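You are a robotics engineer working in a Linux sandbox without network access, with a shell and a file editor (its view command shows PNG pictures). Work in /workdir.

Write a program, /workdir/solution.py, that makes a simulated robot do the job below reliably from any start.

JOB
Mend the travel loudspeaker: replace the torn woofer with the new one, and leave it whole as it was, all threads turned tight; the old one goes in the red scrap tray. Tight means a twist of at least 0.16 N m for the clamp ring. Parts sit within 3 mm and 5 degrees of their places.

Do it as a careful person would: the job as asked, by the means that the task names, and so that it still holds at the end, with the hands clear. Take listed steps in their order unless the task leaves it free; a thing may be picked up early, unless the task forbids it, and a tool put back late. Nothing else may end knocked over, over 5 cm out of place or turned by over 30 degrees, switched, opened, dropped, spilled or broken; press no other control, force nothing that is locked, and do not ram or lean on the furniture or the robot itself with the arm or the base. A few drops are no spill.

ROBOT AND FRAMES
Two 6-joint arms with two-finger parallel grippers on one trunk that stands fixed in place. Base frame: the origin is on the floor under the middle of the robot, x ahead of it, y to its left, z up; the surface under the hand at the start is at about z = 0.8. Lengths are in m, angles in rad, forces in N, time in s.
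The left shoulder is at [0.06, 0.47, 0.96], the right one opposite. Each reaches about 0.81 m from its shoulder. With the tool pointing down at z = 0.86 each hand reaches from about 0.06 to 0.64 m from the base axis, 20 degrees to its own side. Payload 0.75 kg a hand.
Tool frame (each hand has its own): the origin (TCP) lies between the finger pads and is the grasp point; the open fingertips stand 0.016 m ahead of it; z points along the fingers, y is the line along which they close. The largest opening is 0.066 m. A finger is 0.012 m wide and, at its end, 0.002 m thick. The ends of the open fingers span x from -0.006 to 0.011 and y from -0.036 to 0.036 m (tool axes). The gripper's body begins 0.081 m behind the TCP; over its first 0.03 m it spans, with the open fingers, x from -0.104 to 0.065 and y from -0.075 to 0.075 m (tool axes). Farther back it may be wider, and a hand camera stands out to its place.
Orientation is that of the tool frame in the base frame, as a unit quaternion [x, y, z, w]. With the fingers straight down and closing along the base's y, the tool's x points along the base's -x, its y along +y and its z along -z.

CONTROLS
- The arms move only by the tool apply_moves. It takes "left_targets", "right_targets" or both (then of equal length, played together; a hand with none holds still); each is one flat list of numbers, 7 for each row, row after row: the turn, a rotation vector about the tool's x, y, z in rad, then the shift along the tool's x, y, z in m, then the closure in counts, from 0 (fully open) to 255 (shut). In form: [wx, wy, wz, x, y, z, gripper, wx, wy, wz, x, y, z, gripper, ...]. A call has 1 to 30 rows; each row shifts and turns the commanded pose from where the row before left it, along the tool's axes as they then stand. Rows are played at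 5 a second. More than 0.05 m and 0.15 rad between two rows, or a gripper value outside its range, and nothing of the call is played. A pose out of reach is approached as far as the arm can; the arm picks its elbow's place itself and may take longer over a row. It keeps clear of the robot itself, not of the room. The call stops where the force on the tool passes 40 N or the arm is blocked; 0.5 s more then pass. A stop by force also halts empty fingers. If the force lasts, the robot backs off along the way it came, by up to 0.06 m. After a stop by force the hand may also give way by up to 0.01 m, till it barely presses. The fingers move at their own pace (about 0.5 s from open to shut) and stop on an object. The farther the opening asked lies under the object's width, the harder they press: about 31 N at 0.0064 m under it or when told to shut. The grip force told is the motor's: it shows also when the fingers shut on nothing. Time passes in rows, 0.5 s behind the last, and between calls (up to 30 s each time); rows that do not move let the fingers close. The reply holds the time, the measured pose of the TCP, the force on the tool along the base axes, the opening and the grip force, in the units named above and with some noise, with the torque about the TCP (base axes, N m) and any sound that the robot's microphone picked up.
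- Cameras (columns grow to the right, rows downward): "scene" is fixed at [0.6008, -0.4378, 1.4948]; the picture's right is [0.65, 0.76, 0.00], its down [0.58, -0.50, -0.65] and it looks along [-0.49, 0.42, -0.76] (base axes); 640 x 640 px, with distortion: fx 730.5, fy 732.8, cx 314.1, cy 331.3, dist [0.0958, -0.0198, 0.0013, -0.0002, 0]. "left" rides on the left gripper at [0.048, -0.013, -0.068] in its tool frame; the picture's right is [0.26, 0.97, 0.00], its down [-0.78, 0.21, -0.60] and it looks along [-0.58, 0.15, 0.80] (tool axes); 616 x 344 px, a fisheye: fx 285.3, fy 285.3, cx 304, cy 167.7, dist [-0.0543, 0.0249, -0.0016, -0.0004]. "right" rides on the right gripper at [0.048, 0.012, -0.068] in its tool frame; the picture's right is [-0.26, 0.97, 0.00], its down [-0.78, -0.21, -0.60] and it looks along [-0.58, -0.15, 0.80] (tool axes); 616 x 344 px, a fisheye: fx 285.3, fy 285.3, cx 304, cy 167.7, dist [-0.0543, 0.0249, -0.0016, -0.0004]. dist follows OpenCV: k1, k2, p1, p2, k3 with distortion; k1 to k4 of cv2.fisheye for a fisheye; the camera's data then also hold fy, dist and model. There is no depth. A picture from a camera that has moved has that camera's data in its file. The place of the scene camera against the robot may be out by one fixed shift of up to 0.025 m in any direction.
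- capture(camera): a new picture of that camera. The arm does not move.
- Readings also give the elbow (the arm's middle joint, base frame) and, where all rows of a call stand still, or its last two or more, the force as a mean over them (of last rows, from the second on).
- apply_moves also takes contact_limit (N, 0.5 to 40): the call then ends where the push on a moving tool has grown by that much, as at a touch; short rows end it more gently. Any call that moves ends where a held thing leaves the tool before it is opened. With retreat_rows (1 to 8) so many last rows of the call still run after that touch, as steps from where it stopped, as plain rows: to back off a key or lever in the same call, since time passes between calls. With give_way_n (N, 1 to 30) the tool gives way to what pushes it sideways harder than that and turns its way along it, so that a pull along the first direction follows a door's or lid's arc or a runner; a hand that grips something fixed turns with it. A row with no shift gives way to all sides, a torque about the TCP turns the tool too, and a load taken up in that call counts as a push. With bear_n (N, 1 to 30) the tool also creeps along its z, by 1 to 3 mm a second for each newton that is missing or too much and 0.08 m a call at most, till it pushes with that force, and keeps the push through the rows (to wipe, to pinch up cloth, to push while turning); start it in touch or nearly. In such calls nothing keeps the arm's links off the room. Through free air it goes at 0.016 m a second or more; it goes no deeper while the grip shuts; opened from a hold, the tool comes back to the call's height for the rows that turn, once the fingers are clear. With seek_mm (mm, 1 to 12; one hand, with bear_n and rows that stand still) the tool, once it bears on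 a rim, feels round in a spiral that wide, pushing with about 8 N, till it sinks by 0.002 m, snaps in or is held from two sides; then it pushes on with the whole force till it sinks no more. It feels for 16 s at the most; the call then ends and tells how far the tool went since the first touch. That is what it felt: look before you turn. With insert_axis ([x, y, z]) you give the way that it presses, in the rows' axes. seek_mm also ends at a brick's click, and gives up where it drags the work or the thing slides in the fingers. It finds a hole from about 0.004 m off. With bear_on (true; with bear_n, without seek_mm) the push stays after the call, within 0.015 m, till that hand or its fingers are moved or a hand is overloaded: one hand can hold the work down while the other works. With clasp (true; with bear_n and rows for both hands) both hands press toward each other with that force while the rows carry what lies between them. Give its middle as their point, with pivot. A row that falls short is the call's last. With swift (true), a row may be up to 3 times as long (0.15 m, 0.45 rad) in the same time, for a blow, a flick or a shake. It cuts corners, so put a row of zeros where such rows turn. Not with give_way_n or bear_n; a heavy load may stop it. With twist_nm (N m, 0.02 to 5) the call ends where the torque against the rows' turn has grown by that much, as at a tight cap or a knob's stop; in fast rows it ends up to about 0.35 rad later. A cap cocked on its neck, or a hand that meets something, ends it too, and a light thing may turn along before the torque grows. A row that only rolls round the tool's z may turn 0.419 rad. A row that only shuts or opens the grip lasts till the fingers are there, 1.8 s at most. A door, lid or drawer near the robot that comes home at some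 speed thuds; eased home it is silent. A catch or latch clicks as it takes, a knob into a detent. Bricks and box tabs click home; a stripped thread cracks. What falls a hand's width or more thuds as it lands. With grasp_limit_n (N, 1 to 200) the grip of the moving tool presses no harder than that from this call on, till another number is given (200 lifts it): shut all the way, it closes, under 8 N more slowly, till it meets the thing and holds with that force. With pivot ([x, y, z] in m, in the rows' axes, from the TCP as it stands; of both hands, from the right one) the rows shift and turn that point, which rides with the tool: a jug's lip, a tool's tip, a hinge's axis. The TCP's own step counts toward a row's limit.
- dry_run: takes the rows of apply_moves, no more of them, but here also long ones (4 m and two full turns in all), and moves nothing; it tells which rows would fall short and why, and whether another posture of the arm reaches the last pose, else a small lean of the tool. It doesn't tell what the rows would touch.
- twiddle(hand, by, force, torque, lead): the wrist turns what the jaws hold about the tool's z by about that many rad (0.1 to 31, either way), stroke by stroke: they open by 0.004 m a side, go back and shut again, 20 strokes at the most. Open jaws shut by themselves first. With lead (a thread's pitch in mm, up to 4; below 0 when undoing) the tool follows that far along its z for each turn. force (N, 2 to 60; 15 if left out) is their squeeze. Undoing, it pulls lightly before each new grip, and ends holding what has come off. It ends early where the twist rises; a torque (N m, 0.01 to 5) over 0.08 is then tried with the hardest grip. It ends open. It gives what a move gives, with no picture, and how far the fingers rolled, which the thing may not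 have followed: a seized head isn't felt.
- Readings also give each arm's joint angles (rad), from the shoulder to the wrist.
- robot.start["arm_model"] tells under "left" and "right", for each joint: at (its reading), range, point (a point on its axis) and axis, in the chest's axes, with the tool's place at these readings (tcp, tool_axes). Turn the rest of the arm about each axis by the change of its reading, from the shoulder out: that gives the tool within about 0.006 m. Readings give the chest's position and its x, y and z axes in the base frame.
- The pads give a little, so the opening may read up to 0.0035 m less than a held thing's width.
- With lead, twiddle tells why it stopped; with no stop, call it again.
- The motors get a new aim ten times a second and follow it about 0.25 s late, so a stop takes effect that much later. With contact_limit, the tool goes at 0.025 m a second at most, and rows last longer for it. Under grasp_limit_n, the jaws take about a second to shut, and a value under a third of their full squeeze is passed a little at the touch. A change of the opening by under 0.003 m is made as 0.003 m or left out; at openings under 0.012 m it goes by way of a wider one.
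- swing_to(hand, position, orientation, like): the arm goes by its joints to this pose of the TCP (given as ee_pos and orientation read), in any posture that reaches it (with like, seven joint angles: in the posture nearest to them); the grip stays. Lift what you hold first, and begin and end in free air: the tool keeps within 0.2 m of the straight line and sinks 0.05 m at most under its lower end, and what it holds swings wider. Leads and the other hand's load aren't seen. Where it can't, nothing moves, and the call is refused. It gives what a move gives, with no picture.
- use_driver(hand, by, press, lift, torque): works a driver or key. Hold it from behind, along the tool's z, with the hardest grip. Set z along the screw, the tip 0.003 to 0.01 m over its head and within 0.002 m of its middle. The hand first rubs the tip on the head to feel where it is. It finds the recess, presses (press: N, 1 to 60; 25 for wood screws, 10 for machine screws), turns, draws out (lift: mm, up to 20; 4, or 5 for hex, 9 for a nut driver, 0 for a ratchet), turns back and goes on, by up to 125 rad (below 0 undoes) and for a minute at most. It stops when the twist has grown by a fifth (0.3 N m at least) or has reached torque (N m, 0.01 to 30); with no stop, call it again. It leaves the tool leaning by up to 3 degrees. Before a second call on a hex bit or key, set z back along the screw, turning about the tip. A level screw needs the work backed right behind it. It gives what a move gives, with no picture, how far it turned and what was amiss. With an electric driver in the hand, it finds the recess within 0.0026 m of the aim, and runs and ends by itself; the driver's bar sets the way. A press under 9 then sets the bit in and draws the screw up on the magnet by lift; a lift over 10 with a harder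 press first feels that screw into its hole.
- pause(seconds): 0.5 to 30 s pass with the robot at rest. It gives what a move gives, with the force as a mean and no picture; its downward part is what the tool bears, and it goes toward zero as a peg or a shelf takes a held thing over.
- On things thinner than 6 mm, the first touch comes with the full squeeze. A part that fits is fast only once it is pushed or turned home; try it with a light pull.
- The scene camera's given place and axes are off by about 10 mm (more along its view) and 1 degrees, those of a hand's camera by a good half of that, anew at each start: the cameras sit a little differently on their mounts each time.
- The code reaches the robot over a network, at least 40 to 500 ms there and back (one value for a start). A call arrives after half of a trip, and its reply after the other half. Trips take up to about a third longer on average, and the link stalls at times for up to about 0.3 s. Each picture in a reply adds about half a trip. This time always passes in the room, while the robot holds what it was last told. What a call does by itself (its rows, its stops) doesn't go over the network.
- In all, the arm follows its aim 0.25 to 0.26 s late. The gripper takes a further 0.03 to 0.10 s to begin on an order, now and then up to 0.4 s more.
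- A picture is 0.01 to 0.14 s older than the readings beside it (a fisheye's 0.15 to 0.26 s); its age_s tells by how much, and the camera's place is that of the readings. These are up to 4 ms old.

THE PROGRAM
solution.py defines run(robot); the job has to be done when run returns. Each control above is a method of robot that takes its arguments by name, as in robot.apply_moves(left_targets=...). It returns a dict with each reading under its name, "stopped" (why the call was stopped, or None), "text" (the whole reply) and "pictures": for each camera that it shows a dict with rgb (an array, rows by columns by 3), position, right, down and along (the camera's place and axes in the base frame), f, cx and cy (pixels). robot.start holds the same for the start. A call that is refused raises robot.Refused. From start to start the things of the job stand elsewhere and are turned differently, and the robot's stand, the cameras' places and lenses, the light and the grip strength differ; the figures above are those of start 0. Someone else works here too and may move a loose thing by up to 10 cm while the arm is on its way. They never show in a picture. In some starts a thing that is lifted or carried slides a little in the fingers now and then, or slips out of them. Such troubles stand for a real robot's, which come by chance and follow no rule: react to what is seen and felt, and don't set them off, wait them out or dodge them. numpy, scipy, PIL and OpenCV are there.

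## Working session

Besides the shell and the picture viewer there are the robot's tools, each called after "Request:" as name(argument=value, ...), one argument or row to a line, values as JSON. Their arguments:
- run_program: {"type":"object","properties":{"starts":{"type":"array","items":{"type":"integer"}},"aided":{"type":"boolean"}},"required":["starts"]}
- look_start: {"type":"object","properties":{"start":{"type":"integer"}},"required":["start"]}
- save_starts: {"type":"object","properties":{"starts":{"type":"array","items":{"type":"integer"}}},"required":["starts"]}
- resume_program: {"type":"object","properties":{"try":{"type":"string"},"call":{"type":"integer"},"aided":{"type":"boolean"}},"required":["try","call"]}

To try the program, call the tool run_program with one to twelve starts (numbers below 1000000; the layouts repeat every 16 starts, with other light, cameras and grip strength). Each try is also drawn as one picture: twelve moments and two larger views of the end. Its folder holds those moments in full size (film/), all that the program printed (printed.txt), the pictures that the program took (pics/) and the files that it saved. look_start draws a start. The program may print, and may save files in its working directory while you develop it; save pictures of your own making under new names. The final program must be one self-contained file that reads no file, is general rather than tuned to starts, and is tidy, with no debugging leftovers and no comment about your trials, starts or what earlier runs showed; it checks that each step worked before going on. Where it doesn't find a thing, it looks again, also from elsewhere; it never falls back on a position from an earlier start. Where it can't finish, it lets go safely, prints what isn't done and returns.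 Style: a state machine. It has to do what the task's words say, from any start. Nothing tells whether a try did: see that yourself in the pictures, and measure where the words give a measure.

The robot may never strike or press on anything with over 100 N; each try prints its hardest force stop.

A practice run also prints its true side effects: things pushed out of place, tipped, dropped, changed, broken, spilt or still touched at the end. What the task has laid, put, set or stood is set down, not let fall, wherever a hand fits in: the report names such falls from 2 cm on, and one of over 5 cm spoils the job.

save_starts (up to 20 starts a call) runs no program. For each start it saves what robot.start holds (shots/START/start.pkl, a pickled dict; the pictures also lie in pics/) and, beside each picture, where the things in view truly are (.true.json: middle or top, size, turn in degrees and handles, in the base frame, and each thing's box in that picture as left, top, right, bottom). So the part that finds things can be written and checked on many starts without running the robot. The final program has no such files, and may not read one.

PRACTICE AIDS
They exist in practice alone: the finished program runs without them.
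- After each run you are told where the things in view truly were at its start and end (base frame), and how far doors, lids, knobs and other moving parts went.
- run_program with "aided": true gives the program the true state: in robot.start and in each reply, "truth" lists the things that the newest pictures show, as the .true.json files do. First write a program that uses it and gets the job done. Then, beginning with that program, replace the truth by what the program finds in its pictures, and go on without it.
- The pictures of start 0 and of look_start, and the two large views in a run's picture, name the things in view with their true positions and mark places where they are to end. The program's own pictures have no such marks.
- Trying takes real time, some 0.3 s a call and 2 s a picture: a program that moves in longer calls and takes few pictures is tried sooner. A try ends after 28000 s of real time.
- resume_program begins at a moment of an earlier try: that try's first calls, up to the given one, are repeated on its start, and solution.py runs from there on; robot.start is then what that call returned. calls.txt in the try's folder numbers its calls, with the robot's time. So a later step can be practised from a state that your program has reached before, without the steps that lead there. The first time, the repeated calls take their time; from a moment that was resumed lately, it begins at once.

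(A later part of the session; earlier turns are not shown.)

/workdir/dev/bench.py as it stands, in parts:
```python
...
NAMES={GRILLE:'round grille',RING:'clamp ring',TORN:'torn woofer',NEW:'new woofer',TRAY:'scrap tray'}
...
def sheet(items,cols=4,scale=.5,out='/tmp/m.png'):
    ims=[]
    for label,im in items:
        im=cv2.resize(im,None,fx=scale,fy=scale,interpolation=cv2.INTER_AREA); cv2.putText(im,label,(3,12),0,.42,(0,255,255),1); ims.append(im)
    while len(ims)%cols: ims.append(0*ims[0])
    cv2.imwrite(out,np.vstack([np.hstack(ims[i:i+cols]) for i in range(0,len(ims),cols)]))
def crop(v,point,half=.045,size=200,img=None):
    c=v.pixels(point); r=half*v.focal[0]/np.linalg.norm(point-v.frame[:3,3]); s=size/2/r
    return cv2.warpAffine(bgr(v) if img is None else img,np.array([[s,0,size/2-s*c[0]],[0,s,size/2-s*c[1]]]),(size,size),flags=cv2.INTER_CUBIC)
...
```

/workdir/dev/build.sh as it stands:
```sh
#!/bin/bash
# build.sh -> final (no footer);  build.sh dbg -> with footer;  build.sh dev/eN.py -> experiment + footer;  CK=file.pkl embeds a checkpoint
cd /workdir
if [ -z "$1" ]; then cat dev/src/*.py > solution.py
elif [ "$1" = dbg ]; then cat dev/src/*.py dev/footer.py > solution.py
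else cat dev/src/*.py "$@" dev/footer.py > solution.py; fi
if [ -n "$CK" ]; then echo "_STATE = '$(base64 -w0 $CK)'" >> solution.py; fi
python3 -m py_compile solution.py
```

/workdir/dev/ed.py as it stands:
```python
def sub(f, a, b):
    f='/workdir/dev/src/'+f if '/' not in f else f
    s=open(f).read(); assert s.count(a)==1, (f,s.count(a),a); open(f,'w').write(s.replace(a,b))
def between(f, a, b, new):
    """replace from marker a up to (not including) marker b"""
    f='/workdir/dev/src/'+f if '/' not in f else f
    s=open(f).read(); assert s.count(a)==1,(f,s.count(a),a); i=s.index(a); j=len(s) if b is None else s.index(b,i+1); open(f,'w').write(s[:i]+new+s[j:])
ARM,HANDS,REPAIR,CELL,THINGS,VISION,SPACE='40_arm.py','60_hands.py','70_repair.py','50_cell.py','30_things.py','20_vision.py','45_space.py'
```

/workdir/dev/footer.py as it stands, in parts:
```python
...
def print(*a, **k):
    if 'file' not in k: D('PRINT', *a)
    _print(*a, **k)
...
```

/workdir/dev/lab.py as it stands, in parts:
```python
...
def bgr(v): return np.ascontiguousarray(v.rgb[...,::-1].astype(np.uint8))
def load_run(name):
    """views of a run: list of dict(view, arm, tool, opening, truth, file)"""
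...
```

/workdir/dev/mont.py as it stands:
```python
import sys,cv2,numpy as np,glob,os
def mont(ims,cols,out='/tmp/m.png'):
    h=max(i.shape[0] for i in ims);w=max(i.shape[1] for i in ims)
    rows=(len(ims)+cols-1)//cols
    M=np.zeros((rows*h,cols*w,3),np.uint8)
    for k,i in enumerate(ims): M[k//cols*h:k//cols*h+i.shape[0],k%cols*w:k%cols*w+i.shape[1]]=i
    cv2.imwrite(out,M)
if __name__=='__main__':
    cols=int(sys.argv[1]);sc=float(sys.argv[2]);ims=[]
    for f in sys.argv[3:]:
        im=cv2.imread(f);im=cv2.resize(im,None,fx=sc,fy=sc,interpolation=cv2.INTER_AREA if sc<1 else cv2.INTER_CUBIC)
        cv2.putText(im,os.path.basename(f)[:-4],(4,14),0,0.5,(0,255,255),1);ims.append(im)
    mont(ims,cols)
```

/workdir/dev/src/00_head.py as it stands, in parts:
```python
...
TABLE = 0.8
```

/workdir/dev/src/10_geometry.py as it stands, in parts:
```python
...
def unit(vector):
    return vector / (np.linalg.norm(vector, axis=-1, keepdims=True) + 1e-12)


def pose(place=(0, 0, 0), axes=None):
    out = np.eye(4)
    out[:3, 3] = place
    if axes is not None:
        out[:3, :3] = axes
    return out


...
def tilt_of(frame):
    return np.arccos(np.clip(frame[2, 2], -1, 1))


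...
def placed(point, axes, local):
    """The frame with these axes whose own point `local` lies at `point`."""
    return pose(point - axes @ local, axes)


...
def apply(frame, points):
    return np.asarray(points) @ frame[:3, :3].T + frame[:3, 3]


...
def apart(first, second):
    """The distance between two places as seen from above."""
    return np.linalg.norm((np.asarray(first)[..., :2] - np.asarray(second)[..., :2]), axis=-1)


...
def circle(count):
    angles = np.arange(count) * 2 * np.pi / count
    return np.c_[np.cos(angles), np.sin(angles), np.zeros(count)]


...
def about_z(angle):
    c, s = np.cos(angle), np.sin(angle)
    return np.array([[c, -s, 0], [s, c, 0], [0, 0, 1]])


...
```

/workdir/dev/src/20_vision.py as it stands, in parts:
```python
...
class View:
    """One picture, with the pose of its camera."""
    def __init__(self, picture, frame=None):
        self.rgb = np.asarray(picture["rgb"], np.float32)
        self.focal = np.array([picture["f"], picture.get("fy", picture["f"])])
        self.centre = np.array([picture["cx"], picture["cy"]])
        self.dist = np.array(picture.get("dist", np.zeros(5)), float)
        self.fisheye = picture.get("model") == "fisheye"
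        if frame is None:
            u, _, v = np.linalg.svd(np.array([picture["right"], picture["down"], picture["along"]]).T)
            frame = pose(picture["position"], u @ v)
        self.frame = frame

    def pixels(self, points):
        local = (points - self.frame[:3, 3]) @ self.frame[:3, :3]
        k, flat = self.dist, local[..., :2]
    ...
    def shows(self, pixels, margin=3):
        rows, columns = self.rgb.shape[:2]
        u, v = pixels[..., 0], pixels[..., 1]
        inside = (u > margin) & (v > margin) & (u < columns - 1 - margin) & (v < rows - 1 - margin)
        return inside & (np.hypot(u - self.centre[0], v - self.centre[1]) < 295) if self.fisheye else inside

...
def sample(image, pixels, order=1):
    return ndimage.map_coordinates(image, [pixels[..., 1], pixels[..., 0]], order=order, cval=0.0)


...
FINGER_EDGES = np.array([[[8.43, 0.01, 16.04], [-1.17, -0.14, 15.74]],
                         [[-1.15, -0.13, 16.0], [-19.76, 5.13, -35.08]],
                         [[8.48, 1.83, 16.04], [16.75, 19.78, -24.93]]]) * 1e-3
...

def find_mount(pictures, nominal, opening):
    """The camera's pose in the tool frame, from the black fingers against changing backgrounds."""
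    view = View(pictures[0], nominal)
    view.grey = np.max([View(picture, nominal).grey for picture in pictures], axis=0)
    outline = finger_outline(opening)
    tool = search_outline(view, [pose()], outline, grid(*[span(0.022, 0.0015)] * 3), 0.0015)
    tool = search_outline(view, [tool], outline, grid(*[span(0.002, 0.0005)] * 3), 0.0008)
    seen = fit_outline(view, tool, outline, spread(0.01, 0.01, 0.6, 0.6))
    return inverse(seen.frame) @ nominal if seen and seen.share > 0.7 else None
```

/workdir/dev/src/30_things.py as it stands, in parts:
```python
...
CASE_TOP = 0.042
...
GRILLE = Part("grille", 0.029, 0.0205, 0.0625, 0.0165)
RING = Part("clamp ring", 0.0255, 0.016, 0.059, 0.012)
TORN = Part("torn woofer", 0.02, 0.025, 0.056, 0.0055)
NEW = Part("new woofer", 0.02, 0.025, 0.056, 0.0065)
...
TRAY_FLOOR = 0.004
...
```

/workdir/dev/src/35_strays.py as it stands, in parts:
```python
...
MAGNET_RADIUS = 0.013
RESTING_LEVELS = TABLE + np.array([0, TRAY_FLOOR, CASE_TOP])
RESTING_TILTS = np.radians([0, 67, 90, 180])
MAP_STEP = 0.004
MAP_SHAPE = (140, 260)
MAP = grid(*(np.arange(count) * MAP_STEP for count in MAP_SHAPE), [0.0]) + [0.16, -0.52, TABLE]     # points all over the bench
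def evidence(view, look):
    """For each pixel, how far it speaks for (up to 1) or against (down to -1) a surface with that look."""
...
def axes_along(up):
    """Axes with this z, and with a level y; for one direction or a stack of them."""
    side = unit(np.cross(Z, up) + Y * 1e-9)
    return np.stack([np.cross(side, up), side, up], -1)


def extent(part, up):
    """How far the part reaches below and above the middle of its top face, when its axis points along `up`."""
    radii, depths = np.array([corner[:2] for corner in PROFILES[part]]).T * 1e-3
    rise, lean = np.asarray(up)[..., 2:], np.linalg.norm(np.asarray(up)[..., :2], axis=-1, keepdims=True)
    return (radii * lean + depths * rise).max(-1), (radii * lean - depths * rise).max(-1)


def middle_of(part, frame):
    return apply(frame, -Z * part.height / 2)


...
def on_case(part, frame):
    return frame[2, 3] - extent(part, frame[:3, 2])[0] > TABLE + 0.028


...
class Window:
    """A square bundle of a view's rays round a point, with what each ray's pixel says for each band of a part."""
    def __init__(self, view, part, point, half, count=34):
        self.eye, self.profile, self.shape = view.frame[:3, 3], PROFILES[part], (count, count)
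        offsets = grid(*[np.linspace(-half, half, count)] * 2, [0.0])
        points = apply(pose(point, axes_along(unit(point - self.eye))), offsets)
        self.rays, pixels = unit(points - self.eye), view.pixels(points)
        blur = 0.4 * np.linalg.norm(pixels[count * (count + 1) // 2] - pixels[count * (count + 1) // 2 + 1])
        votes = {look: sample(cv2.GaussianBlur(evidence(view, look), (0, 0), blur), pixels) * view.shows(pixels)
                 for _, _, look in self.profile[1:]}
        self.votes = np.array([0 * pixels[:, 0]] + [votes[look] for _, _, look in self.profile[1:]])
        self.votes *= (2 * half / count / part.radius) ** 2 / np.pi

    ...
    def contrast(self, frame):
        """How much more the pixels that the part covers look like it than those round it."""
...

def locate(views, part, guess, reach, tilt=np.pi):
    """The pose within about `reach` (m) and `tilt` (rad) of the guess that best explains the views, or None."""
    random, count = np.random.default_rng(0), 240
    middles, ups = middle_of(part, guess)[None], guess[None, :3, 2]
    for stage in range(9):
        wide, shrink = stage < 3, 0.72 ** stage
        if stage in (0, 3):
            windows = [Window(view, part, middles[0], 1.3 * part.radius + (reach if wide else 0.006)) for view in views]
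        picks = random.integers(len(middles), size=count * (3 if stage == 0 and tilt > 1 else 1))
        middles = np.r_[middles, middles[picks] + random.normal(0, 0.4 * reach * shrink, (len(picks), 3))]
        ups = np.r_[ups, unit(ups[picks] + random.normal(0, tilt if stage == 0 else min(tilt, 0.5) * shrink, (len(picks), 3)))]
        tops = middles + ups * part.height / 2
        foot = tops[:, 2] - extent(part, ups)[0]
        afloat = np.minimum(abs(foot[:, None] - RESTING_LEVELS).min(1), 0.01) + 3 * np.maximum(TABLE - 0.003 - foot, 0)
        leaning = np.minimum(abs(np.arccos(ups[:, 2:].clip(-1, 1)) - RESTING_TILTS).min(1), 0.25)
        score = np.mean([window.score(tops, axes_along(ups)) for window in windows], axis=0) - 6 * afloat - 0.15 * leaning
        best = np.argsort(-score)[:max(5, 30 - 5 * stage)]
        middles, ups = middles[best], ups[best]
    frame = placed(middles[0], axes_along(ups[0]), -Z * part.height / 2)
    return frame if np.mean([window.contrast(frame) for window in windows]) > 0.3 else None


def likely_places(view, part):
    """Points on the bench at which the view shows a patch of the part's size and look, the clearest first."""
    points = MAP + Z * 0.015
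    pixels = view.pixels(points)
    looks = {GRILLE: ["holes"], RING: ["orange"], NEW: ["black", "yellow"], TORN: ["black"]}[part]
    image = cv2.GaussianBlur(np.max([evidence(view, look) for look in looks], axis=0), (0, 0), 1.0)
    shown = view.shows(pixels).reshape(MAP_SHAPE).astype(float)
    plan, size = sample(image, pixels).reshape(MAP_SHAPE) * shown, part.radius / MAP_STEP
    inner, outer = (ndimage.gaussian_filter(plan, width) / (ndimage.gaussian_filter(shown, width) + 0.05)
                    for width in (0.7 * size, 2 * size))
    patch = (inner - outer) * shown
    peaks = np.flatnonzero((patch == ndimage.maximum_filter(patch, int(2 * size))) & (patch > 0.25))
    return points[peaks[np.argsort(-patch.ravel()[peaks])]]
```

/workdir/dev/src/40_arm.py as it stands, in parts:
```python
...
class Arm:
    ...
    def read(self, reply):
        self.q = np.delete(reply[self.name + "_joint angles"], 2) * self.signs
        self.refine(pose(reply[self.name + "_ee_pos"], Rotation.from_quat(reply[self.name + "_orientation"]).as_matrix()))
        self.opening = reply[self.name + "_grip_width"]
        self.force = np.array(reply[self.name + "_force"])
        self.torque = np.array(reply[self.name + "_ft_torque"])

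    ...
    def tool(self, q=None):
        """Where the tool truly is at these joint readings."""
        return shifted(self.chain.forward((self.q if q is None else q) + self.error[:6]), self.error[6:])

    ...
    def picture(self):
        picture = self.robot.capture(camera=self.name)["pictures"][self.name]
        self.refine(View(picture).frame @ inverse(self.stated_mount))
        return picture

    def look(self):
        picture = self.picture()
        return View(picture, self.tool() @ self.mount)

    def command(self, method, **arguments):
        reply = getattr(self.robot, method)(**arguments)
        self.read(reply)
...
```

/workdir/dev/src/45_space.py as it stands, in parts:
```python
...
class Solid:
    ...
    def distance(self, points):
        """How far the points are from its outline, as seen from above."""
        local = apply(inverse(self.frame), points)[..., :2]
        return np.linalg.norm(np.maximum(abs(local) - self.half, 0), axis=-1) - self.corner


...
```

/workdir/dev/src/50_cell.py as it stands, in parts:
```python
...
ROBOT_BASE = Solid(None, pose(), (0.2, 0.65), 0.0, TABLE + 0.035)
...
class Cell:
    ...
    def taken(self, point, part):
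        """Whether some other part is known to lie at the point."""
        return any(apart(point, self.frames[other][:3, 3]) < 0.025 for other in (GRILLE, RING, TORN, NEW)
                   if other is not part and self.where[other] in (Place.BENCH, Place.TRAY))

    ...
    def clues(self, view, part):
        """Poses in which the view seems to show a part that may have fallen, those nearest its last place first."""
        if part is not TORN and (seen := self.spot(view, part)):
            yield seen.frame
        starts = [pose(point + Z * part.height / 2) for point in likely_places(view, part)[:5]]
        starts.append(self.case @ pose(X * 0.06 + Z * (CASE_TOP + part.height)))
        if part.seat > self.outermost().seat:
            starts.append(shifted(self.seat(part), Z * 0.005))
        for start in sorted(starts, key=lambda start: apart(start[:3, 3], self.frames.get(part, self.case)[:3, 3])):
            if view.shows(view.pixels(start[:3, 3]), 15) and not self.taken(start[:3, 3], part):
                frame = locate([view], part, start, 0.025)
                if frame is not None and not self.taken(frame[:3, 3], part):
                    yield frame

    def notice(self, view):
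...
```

```bash
cd /workdir; dev/build.sh dbg; python3 -m pyflakes solution.py 2>/dev/null | head; ls runs | tail -30; ls runs/051_start7/pics 2>/dev/null | wc -l; cat dev/bench.py; cat /tmp/b6.py; cat /tmp/b1.py
```

```text
039_start12
040_start12
041_start12
042_start12
043_start1
043_start2
043_start3
043_start5
044_start5
045_start5
046_start5
047_start5
048_start3
049_start1
049_start2
049_start3
050_start0
050_start3
050_start4
050_start5
051_start10
051_start11
051_start6
051_start7
051_start8
051_start9
052_start10
053_start10
054_start3
055_start9
142
# bench.py : helpers to replay vision on all saved hand pictures
exec(open('/workdir/dev/lab.py').read())
NAMES={GRILLE:'round grille',RING:'clamp ring',TORN:'torn woofer',NEW:'new woofer',TRAY:'scrap tray'}
def runs(*pats): return [os.path.basename(d) for p in pats for d in sorted(glob.glob(f'/workdir/runs/{p}*')) if os.path.exists(d+'/log.pkl') and glob.glob(d+'/pics/*png')]
def true_top(T,part):
    t=T[NAMES[part]]; return flat_pose(*(np.array(t['centre'])+Z*part.height/2),np.radians(t['yaw']))
def sheet(items,cols=4,scale=.5,out='/tmp/m.png'):
    ims=[]
    for label,im in items:
        im=cv2.resize(im,None,fx=scale,fy=scale,interpolation=cv2.INTER_AREA); cv2.putText(im,label,(3,12),0,.42,(0,255,255),1); ims.append(im)
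    while len(ims)%cols: ims.append(0*ims[0])
    cv2.imwrite(out,np.vstack([np.hstack(ims[i:i+cols]) for i in range(0,len(ims),cols)]))
def crop(v,point,half=.045,size=200,img=None):
    c=v.pixels(point); r=half*v.focal[0]/np.linalg.norm(point-v.frame[:3,3]); s=size/2/r
    return cv2.warpAffine(bgr(v) if img is None else img,np.array([[s,0,size/2-s*c[0]],[0,s,size/2-s*c[1]]]),(size,size),flags=cv2.INTER_CUBIC)
def finger_cover(v,tool,opening,points):
    """share of the points that the fingers hide (rough)"""
    eye=v.frame[:3,3]; b=hand_balls(opening,np.zeros(3))[7:]; c=apply(tool,b[:,:3]); d=unit(points-eye)
    t=((c-eye)@d.T).T; dist=np.linalg.norm(eye+d[:,None]*t[...,None]-c,axis=2)
    return (dist<b[:,3]*.8).any(1).mean()
exec(open('/workdir/dev/bench.py').read())
def draw(v,part,f,c):
    im=bgr(v)
    for r,d,_ in PROFILES[part]:
        if d<2 or d>15.5:
            for u in v.pixels(apply(f,circle(20)*r*1e-3-Z*d*1e-3)): cv2.circle(im,tuple(np.round(u).astype(int).tolist()),0,(255,0,255) if d<2 else (0,255,0),-1)
    return crop(v,c,.04,img=im)
if __name__=='__main__':
  items=[]
  for r,part,groups in (('043_start2',RING,[[61],[62],[61,62]]),('043_start5',NEW,[[41],[42],[50],[42,50]]),('049_start3',GRILLE,[[17],[18],[17,18]]),('051_start7',TORN,[[36],[40],[46],[36,40,46]]),('049_start2',TORN,[[62],[77],[25],[29]]),('050_start3',TORN,[[48]]),('049_start2',GRILLE,[[35]]),('050_start3',GRILLE,[[30]])):
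    V={p['pic']:p for p in load_run(r)}
    for g in groups:
        t=V[g[0]]['truth'][NAMES[part]]; c=np.array(t['centre']); t0=time.time()
        s=locate([V[n]['view'] for n in g],part,pose(c+Z*part.height/2+[.006,-.006,.003]),.02)
        print(r,g,part.name,'tilt',t['tilt'],round(np.degrees(tilt_of(s.frame))),'az',round(np.degrees(np.arctan2(*s.frame[1::-1,2]))),(middle_of(part,s.frame)-c)*1e3,round(s.share,2),round(time.time()-t0,1))
        items.append((f'{g} {s.share:.2f}',draw(V[g[0]]['view'],part,s.frame,c)))
  sheet(items,7,.9)
exec(open('/workdir/dev/bench.py').read())
part={'ring':RING,'new':NEW,'torn':TORN,'grille':GRILLE,'tray':TRAY}[sys.argv[1]]
rng=np.random.default_rng(0); bad=[]; tl=[]; ez=[]; sh=[]
for r in runs('049','05'):
    for p in load_run(r):
        T,v=p['truth'],p['view']
        if NAMES[part] not in T or T[NAMES[part]]['tilt']>4: continue
        top=true_top(T,part)
        if any(NAMES[o] in T and o!=part and apart(true_top(T,o)[:3,3],top[:3,3])<.02 and true_top(T,o)[2,3]>top[2,3] for o in (GRILLE,RING) if part!=TRAY): continue
        rim=apply(top,circle(24)*part.radius); d=np.linalg.norm(top[:3,3]-v.frame[:3,3])
        if d>.26 or v.shows(v.pixels(rim)).mean()<.85 or finger_cover(v,p['tool'],p['opening'],rim)>.2: continue
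        s=see_part(v,part,shifted(top,rng.normal(0,[.002,.002,.003])),.012,.003,3)
        e=np.linalg.norm(gap(s.frame,top)[:3]) if s else 1
        if s: tl.append(np.degrees(tilt_of(s.frame))); ez.append(gap(s.frame,top)[2]*1e3)
        sh.append(s.share if s else 0)
        if e>.012 or s.share<.65: bad.append((f"{r[1:3]}s{r[9:]} p{p['pic']} {s.share if s else 0:.2f} e{e*1e3:.0f}",crop(v,top[:3,3],1.8*part.radius)))
print(len(sh),len(bad),np.percentile(sh,[2,5,10,25,50]))
if bad: sheet(bad[:28],7,.9)
print('tilt',np.percentile(tl,[50,90,98]),'dz',np.percentile(ez,[2,10,50,90,98]))
```

```bash
cd /workdir; cat > /tmp/b7.py <<'EOF'
exec(open('/workdir/dev/bench.py').read())
items=[]
def draw(v,part,f,c):
    im=bgr(v)
    if f is not None:
      for r,d,_ in PROFILES[part]:
        if d<2 or d>15.5:
            for u in v.pixels(apply(f,circle(20)*r*1e-3-Z*d*1e-3)): cv2.circle(im,tuple(np.round(u).astype(int).tolist()),0,(255,0,255) if d<2 else (0,255,0),-1)
    return crop(v,c,.04,img=im)
for r,part,groups in (('043_start2',RING,[[61],[61,62]]),('043_start5',NEW,[[41],[42],[50],[42,50]]),('049_start3',GRILLE,[[17],[17,18]]),('051_start7',TORN,[[36],[40],[46],[45]]),('049_start2',TORN,[[62],[77],[25],[29]]),('050_start3',TORN,[[48]]),('049_start2',GRILLE,[[35]])):
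    V={p['pic']:p for p in load_run(r)}
    for g in groups:
        T=V[g[0]]['truth']; t=T[NAMES[part]]; c=np.array(t['centre']); t0=time.time()
        if g==[45]: c=np.array(T['travel loudspeaker']['centre'])+about_z(np.radians(T['travel loudspeaker']['yaw']))@[-.031,0,0]; c[2]=.8435
        f=locate([V[n]['view'] for n in g],part,pose(c+Z*part.height/2+[.006,-.006,.003]),.025)
        lp=likely_places(V[g[0]]['view'],part)
        print(r,g,part.name,'tilt',t['tilt'],None if f is None else (round(np.degrees(tilt_of(f))),(middle_of(part,f)-c)*1e3),round(time.time()-t0,1),'likely',np.round(apart(lp,c)*1e3) if len(lp) else None)
        items.append((f'{g}',draw(V[g[0]]['view'],part,f,c)))
sheet(items,6,.9)
EOF
python3 /tmp/b7.py; python3 /tmp/b1.py grille; cp /tmp/m.png /tmp/m2.png; python3 /tmp/b7.py >/dev/null
```

```text
043_start2 [61] clamp ring tilt 180 (179, array([ 5.57, -2.51,  0.45])) 0.7 likely [1.]
043_start2 [61, 62] clamp ring tilt 180 (179, array([ 6.57, -2.18,  0.93])) 1.2 likely [1.]
043_start5 [41] new woofer tilt 67 (94, array([12.1 , 32.49, 31.02])) 0.9 likely [105. 277.  86. 252.  12. 173. 199. 182. 382.]
043_start5 [42] new woofer tilt 67 (65, array([ 3.22, -2.27,  4.13])) 0.8 likely [387. 133. 115.   6. 213. 260. 665. 283. 261. 529. 194. 524. 356. 436. 382.  96. 429. 248.]
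043_start5 [50] new woofer tilt 67 (66, array([-7.62,  3.56, 26.28])) 0.8 likely [388. 588. 196. 451. 149. 592. 419.   6. 288. 297. 322. 431. 133.  78. 551. 278. 281. 352. 350. 243. 532.]
043_start5 [42, 50] new woofer tilt 67 (61, array([ 3.31, -3.42, -0.25])) 1.6 likely [387. 133. 115.   6. 213. 260. 665. 283. 261. 529. 194. 524. 356. 436. 382.  96. 429. 248.]
049_start3 [17] grille tilt 23 (19, array([-0.05,  5.33, -1.58])) 0.6 likely [ 34.  59. 138. 222. 224. 272.]
049_start3 [17, 18] grille tilt 23 (21, array([-0.03,  4.32, -1.05])) 1.2 likely [ 34.  59. 138. 222. 224. 272.]
051_start7 [36] torn woofer tilt 66 (65, array([-2.05,  0.56, -3.3 ])) 0.8 likely [290.   4. 114. 155. 521. 215. 349. 501. 256. 155. 370. 570. 513. 286. 367. 605. 342. 478. 366.]
051_start7 [40] torn woofer tilt 66 (65, array([-1.51, -1.91,  1.17])) 0.8 likely [164.   4. 118. 112. 427. 440. 244. 305. 225. 367. 174. 425. 324.]
051_start7 [46] torn woofer tilt 66 (66, array([-1.86, -0.44,  0.68])) 0.8 likely [127.   4. 116. 418. 151. 285. 524. 237. 488. 466. 376. 421. 219. 422. 154. 279. 406. 371. 409. 341.]
051_start7 [45] torn woofer tilt 66 (38, array([36.63, 12.49, 38.61])) 0.7 likely [ 91.  94.  94. 120. 233. 467. 579. 351. 228. 219. 298. 464. 386.]
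049_start2 [62] torn woofer tilt 0 (3, array([ 5.48, -2.57,  0.89])) 0.7 likely [119. 117. 104. 405.   9. 237. 391. 268. 199. 260. 333.]
049_start2 [77] torn woofer tilt 0 (1, array([ 5.52, -2.47, -4.04])) 0.7 likely [124. 110. 100. 230.   9. 323. 187. 376.]
049_start2 [25] torn woofer tilt 0 (1, array([ 7.87, -2.96,  4.87])) 0.7 likely [  1.  93.  87. 160. 267. 236. 151.]
049_start2 [29] torn woofer tilt 0 (1, array([ 4.27, -3.09,  0.46])) 0.6 likely [ 89.  78. 172. 174. 249. 196.   9. 157. 127.]
050_start3 [48] torn woofer tilt 0 (2, array([-1.81, 11.92, -3.17])) 0.7 likely [ 23.  80. 133. 227. 226. 168. 284. 287. 139. 131. 298.]
049_start2 [35] grille tilt 0 (90, array([ 24.3 , -16.45,  23.26])) 0.7 likely [242. 138. 353.   6. 334. 270. 162. 133.  89. 138. 102. 459. 268. 545.]
298 59 [0.   0.   0.   0.77 1.  ]
tilt [0.26 0.64 1.33] dz [-0.92 -0.63  0.25  0.84  1.23]
```

View /tmp/m.png

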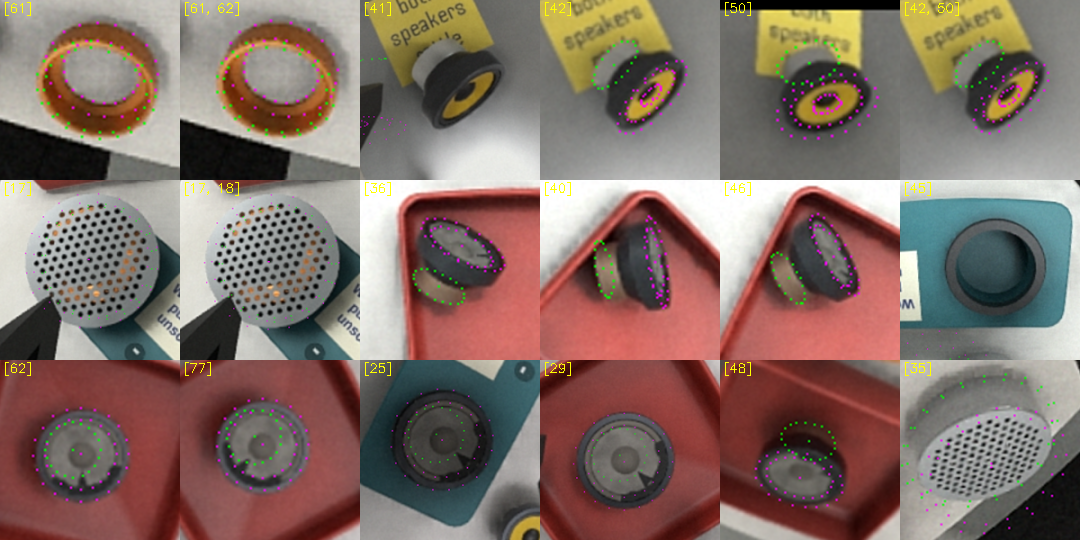

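```bash
cd /workdir; cat dev/lab.py; cat > /tmp/b8.py <<'EOF'
exec(open('/workdir/dev/bench.py').read())
items=[]
for r,n in (('043_start5',41),('051_start7',45),('051_start7',36),('049_start3',17)):
    p={p['pic']:p for p in load_run(r)}[n]; v=p['view']; im=bgr(v)
    for mirror in ([1,1,1],[1,-1,1]):
        E=(FINGER_EDGES+Y*p['opening']/2)*mirror
        pts=np.concatenate([e[0]+np.linspace(0,1.25,8)[:,None]*(e[1]-e[0]) for e in E[1:]])
        cv2.polylines(im,[cv2.convexHull(v.pixels(apply(p['tool'],pts)).astype(np.int32))],True,(0,255,0))
    items.append((f'{r} {n}',im))
sheet(items,2,.8,'/tmp/m3.png')
EOF
python3 /tmp/b8.py
```

```text
# dev helpers for offline work: exec(open('dev/lab.py').read())
import pickle,glob,time,sys,json,os
for _f in sorted(glob.glob('/workdir/dev/src/*.py')): exec(compile(open(_f).read(),_f,'exec'))
sys.path.insert(0,'/workdir/dev')
from mont import mont
np.set_printoptions(precision=2,suppress=True,linewidth=200)
U=np.array([1e3,1e3,1e3,57.3,57.3,57.3])
def shot(s):
    st=pickle.load(open(f'/workdir/shots/{s}/start.pkl','rb'));d={}
    for c in ['scene','left','right']:
        for t in json.load(open(f'/workdir/shots/{s}/pics/000_{c}.true.json'))['things']: d.setdefault(t['name'],t)
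    return st,d
def true_case(d):
    t=d['travel loudspeaker'];return flat_pose(*t['centre'][:2],.8,np.radians(t['yaw']))@pose(-CASE_MIDDLE)
def bgr(v): return np.ascontiguousarray(v.rgb[...,::-1].astype(np.uint8))
def load_run(name):
    """views of a run: list of dict(view, arm, tool, opening, truth, file)"""
    d=glob.glob(f'/workdir/runs/{name}*')[0]
    LOG,V=pickle.load(open(d+'/log.pkl','rb'))
    caps=[(k['camera'],r['pictures'][k['camera']]) for m,k,r in LOG if m=='capture']
    files=sorted(glob.glob(d+'/pics/*.png'),key=lambda f:(int(os.path.basename(f).split('_')[0]),f))[-len(caps):]
    out=[]
    for pic,name,frame,tool,opening,truth in V:
        p=dict(caps[pic-1][1]);p['rgb']=cv2.imread(files[pic-1])[...,::-1]
        out.append(dict(view=View(p,frame),arm=name,tool=tool,opening=opening,truth=truth,file=os.path.basename(files[pic-1])[:-4],pic=pic))
    return out
def rectify(v,frame,half=0.032,res=0.0001,img=None):
    a=span(half,res);g=grid(a,a);P=apply(frame,np.c_[g[:,1],-g[:,0],0*g[:,0]]);px=v.pixels(P).reshape(len(a),len(a),2).astype(np.float32)
    return cv2.remap(bgr(v) if img is None else img,px[...,0],px[...,1],cv2.INTER_CUBIC)
def plot(series, w=1500, h=230, out='/tmp/m.png'):
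    """series: list of (title, [(x, y, bgr), ...])"""
    ims=[]
    for title,sets in series:
        im=np.full((h,w,3),255,np.uint8); xs=np.concatenate([s[0] for s in sets]); ys=np.concatenate([s[1] for s in sets])
        x0,x1=xs.min(),xs.max(); y0,y1=np.percentile(ys,[0.5,99.5]); y1+=1e-9
        fx=lambda x:(40+(np.asarray(x)-x0)/(x1-x0+1e-9)*(w-50)).astype(int); fy=lambda y:(h-15-(np.clip(y,y0,y1)-y0)/(y1-y0)*(h-25)).astype(int)
        st=10**np.floor(np.log10((y1-y0)/2))
        for v in np.arange(np.ceil(y0/st),y1/st)*st: cv2.line(im,(40,int(fy(v))),(w,int(fy(v))),(220,220,220)); cv2.putText(im,f'{v:g}',(0,int(fy(v))+4),0,.4,(0,0,0))
        st=10**np.floor(np.log10((x1-x0)/3))
        for v in np.arange(np.ceil(x0/st),x1/st)*st: cv2.putText(im,f'{v:g}',(int(fx(v))-8,h-2),0,.35,(0,0,0))
        for x,y,c in sets:
            for a,b in zip(fx(x),fy(y)): cv2.circle(im,(int(a),int(b)),2,c,-1)
        cv2.putText(im,title,(45,12),0,.5,(0,0,0)); ims.append(im)
    cv2.imwrite(out,np.vstack(ims))
```

View /tmp/m2.png

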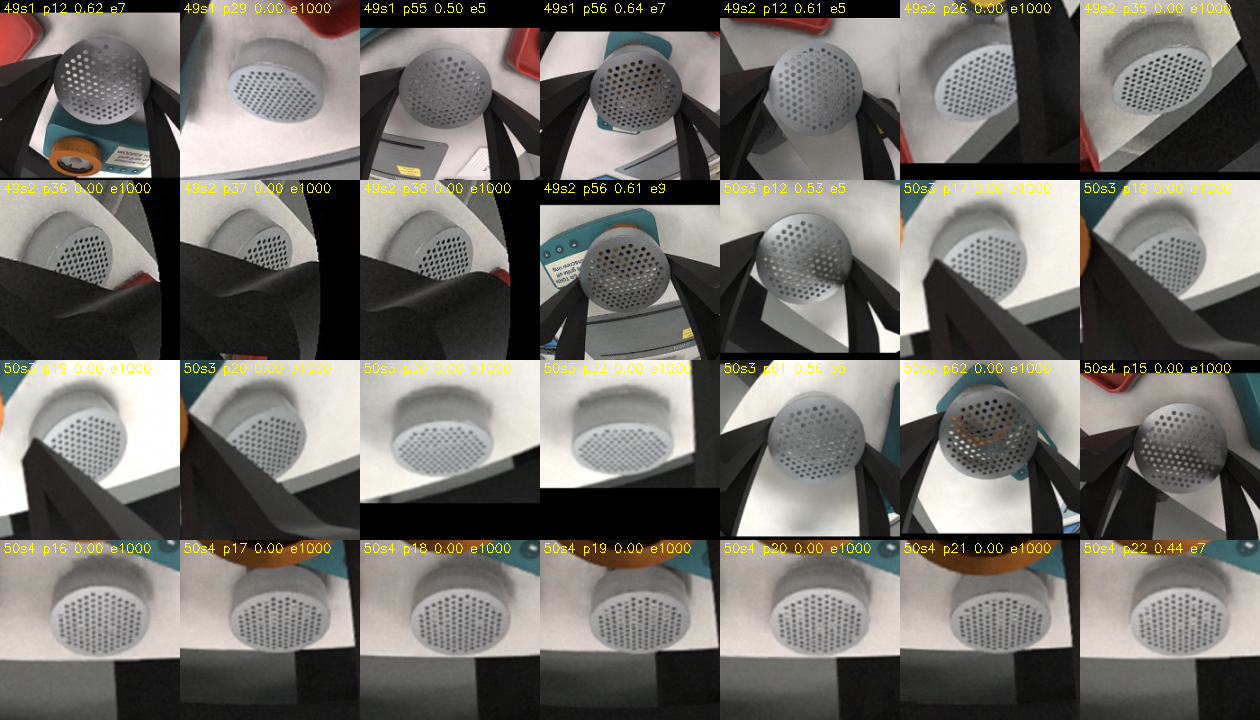

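View /tmp/m3.png

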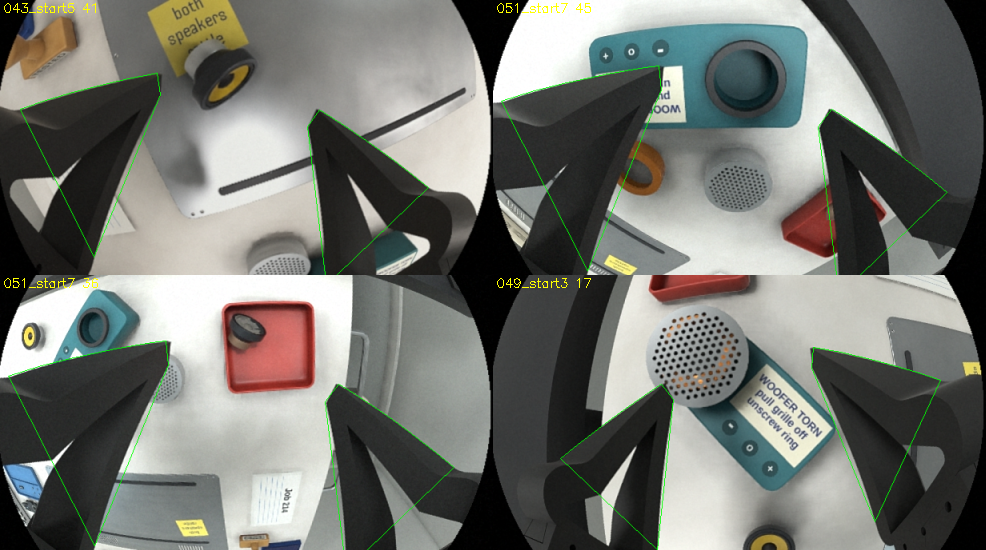

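```bash
cd /workdir; cat > /tmp/ed2.py <<'EOF'
exec(open('/workdir/dev/ed.py').read())
STR='35_strays.py'
sub(VISION, '''        self.frame = frame

    def pixels''', '''        self.frame = frame
        self.clear = np.ones(self.rgb.shape[:2], np.float32)    # 0 where the camera's own hand is in the way

    def pixels''')
sub(VISION, '''def find_mount(''', '''def mask_fingers(view, tool, opening):
    for mirror in ([1, 1, 1], [1, -1, 1]):
        tips, roots = np.moveaxis(view.pixels(apply(tool, (FINGER_EDGES[1:] + Y * opening / 2) * mirror)), 1, 0)
        hull = cv2.convexHull(np.r_[tips, roots, 4 * roots - 3 * tips].astype(np.int32))
        cv2.fillConvexPoly(view.clear, hull, 0)
    view.clear = cv2.erode(view.clear, np.ones((5, 5)))


def find_mount(''')
sub(ARM, '''        picture = self.picture()
        return View(picture, self.tool() @ self.mount)
''', '''        picture = self.picture()
        view = View(picture, self.tool() @ self.mount)
        mask_fingers(view, self.tool(), self.opening)
        return view
''')
sub(STR, "cv2.GaussianBlur(evidence(view, look), (0, 0), blur), pixels)", "cv2.GaussianBlur(evidence(view, look) * view.clear, (0, 0), blur), pixels)")
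sub(STR, '''RESTING_LEVELS = TABLE + np.array([0, TRAY_FLOOR, CASE_TOP])
''', '')
between(STR, 'def locate(', None, '''def locate(views, part, guess, reach, tilt=np.pi):
    """The pose within about `reach` (m) and `tilt` (rad) of the guess that best explains the views, or None."""
    random, count = np.random.default_rng(0), 240
    centre = middle_of(part, guess)
    low, high = (CASE_TOP - 0.012, CASE_TOP + 0.018) if on_case(part, guess) else (0.0, TRAY_FLOOR)
    middles, ups = centre[None], guess[None, :3, 2]
    for stage in range(9):
        wide, shrink = stage < 3, 0.72 ** stage
        if stage in (0, 3):
            windows = [Window(view, part, middles[0], 1.3 * part.radius + (reach if wide else 0.006)) for view in views]
        picks = random.integers(len(middles), size=count * (3 if stage == 0 and tilt > 1 else 1))
        middles = np.r_[middles, middles[picks] + random.normal(0, 0.4 * reach * shrink, (len(picks), 3))]
        ups = np.r_[ups, unit(ups[picks] + random.normal(0, tilt if stage == 0 else min(tilt, 0.5) * shrink, (len(picks), 3)))]
        tops = middles + ups * part.height / 2
        foot = tops[:, 2] - extent(part, ups)[0] - TABLE
        afloat = abs(foot - foot.clip(low, high))
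        beyond = np.maximum(apart(middles, centre) - reach, 0)
        leaning = np.minimum(abs(np.arccos(ups[:, 2:].clip(-1, 1)) - RESTING_TILTS).min(1), 0.25)
        score = np.mean([window.score(tops, axes_along(ups)) for window in windows], axis=0)
        best = np.argsort(10 * afloat + 50 * beyond + 0.15 * leaning - score)[:max(5, 30 - 5 * stage)]
        middles, ups = middles[best], ups[best]
    frame = placed(middles[0], axes_along(ups[0]), -Z * part.height / 2)
    return frame if np.mean([window.contrast(frame) for window in windows]) > 0.3 else None


def likely_places(view, part):
    """Points on the bench at which the view shows a patch of the part's size and look."""
    points = MAP + Z * 0.015
    pixels = view.pixels(points)
    looks = {GRILLE: ["holes"], RING: ["orange"], NEW: ["black", "yellow"], TORN: ["black"]}[part]
    image = cv2.GaussianBlur(np.max([evidence(view, look) for look in looks], axis=0), (0, 0), 1.0)
    shown = (view.shows(pixels) * sample(view.clear, pixels)).reshape(MAP_SHAPE)
    plan, size = sample(image, pixels).reshape(MAP_SHAPE) * shown, part.radius / MAP_STEP
    inner, outer = (ndimage.gaussian_filter(plan, width) / (ndimage.gaussian_filter(shown, width) + 0.05)
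                    for width in (0.7 * size, 2 * size))
    patch = (inner - outer) * shown
    return points[((patch == ndimage.maximum_filter(patch, int(2 * size))) & (patch > 0.25)).ravel()]
''')
EOF
python3 /tmp/ed2.py; python3 - <<'EOF'
s=open('/workdir/dev/lab.py').read()
s=s.replace("out.append(dict(view=View(p,frame),","v=View(p,frame); mask_fingers(v,tool,opening)\n        out.append(dict(view=v,")
open('/workdir/dev/lab.py','w').write(s)
EOF
sed -i 's/np.round(apart(lp,c)\*1e3) if len(lp) else None/np.sort(np.round(apart(lp,c)*1e3)) if len(lp) else None/' /tmp/b7.py; python3 /tmp/b7.py
```

```text
043_start2 [61] clamp ring tilt 180 (179, array([ 6.67, -2.18,  1.87])) 0.7 likely [1.]
043_start2 [61, 62] clamp ring tilt 180 (179, array([ 5.96, -2.15,  0.52])) 1.2 likely [1.]
043_start5 [41] new woofer tilt 67 (67, array([ 5.39, -3.11,  3.13])) 0.8 likely [ 10. 123. 138. 171. 242. 349. 417.]
043_start5 [42] new woofer tilt 67 (65, array([ 3.71, -2.37,  2.86])) 0.7 likely [  6. 101. 142. 185. 216. 257. 260. 263. 288. 367. 387. 529. 578. 659.]
043_start5 [50] new woofer tilt 67 (60, array([ 1.06, -3.4 ,  3.26])) 0.7 likely [  6.  78. 113. 133. 194. 240. 253. 257. 278. 289. 322. 350. 388. 419. 532. 588. 605.]
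043_start5 [42, 50] new woofer tilt 67 (63, array([ 3.18, -3.42, -0.01])) 1.3 likely [  6. 101. 142. 185. 216. 257. 260. 263. 288. 367. 387. 529. 578. 659.]
049_start3 [17] grille tilt 23 (12, array([1.73, 4.6 , 0.03])) 0.6 likely [ 34.  63. 138. 222.]
049_start3 [17, 18] grille tilt 23 (26, array([ 0.06,  4.59, -0.21])) 1.2 likely [ 34.  63. 138. 222.]
051_start7 [36] torn woofer tilt 66 (66, array([-2.37,  0.03, -1.53])) 0.7 likely [  4. 108. 154. 160. 215. 268. 290. 296. 342. 349. 370. 473. 575.]
051_start7 [40] torn woofer tilt 66 (66, array([-1.23, -0.88, -0.29])) 0.7 likely [  4. 112. 167. 224. 244. 313. 345. 427.]
051_start7 [46] torn woofer tilt 66 (66, array([-1.98, -1.43, -0.95])) 0.8 likely [  4. 116. 150. 154. 162. 218. 243. 341. 370. 418. 422.]
051_start7 [45] torn woofer tilt 66 None 0.8 likely [ 91.  94. 119. 224. 313. 367.]
049_start2 [62] torn woofer tilt 0 (1, array([ 4.78, -2.03, -2.45])) 0.8 likely [  9. 104. 179. 198. 267. 268. 337.]
049_start2 [77] torn woofer tilt 0 (1, array([ 5.81, -1.87, -2.73])) 0.7 likely [  9. 108. 119. 129. 186. 187. 218. 230. 357.]
049_start2 [25] torn woofer tilt 0 (1, array([ 6.89, -2.96,  0.93])) 0.7 likely [  1.  66. 148. 151. 196. 227. 228. 267.]
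049_start2 [29] torn woofer tilt 0 (3, array([ 4.1 , -2.78,  0.33])) 0.7 likely [  9. 127. 156. 196. 232. 278.]
050_start3 [48] torn woofer tilt 0 (4, array([-1.83, 11.92, -2.66])) 0.7 likely [ 23.  74. 119. 129. 168. 176. 223. 226. 284. 298. 305.]
049_start2 [35] grille tilt 0 (88, array([ 23.13, -15.69,  22.97])) 0.6 likely [  4.  86. 132. 133. 138. 204. 258. 313. 353. 398. 504.]
```

```bash
cd /workdir; cat > /tmp/ed3.py <<'EOF'
exec(open('/workdir/dev/ed.py').read())
sub(CELL, '''        """Poses in which the view seems to show a part that may have fallen, those nearest its last place first."""''', '''        """Rough poses at which the view seems to show a part that may have fallen, those nearest its last place first."""''')
sub(CELL, "likely_places(view, part)[:5]]", "likely_places(view, part)]")
sub(CELL, '''        for start in sorted(starts, key=lambda start: apart(start[:3, 3], self.frames.get(part, self.case)[:3, 3])):
            if view.shows(view.pixels(start[:3, 3]), 15) and not self.taken(start[:3, 3], part):
                frame = locate([view], part, start, 0.025)
                if frame is not None and not self.taken(frame[:3, 3], part):
                    yield frame
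''', '''        starts = [start for start in starts if view.shows(view.pixels(start[:3, 3]), 15)
                  and ROBOT_BASE.distance(start[:3, 3]) > 0 and not self.taken(start[:3, 3], part)]
        for start in sorted(starts, key=lambda start: apart(start[:3, 3], self.frames.get(part, self.case)[:3, 3]))[:5]:
            frame = locate([view], part, start, 0.025)
            if frame is not None and not self.taken(frame[:3, 3], part):
                yield start
''')
EOF
python3 /tmp/ed3.py; dev/build.sh dbg; cat dev/ev.sh; cat dev/fake.py | head -50
```

```text
#!/bin/bash
# ev.sh RUN_startN [pattern] : states, prints and notable events
grep -E "${2:-=====|PRINT|>>|Error|Traceback}" /workdir/runs/$1/dbg.txt | sed 's/  */ /g; s/\[ /[/g; s/ \]/]/g; s/; the commanded pose is now the measured one//; s/loudspeaker/spk/' | cut -c1-${W:-200}
exec(open('/workdir/dev/lab.py').read())
class FakeRobot:
    class Refused(Exception): pass
    def __init__(s, st): s.start = st
def fake_cell(s):
    st,d=shot(s); r=Repair(FakeRobot(st)); c=r.cell
    c.note(SPEAKER,true_case(d)); t=d.get('scrap tray') or d['red scrap tray']
    c.note(TRAY,flat_pose(*t['centre'],np.radians(t['yaw']))); c.note(NEW,pose(d['new woofer']['centre']))
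    v=View(st['pictures']['scene']); seen=find_case(v); v.frame=shifted(v.frame,gap(c.case,seen.frame)[:3]); c.map_bench(v)
    return r,c
def ang(s):
    t=s.tool; h=heading_of(t); l=np.arctan2(t[:2,2]@[np.cos(h),np.sin(h)],-t[2,2])
    return f"{s.hand.name[0]} h{np.degrees(h):.0f} l{np.degrees(l):.0f} c{s.cost:.2f}"
```

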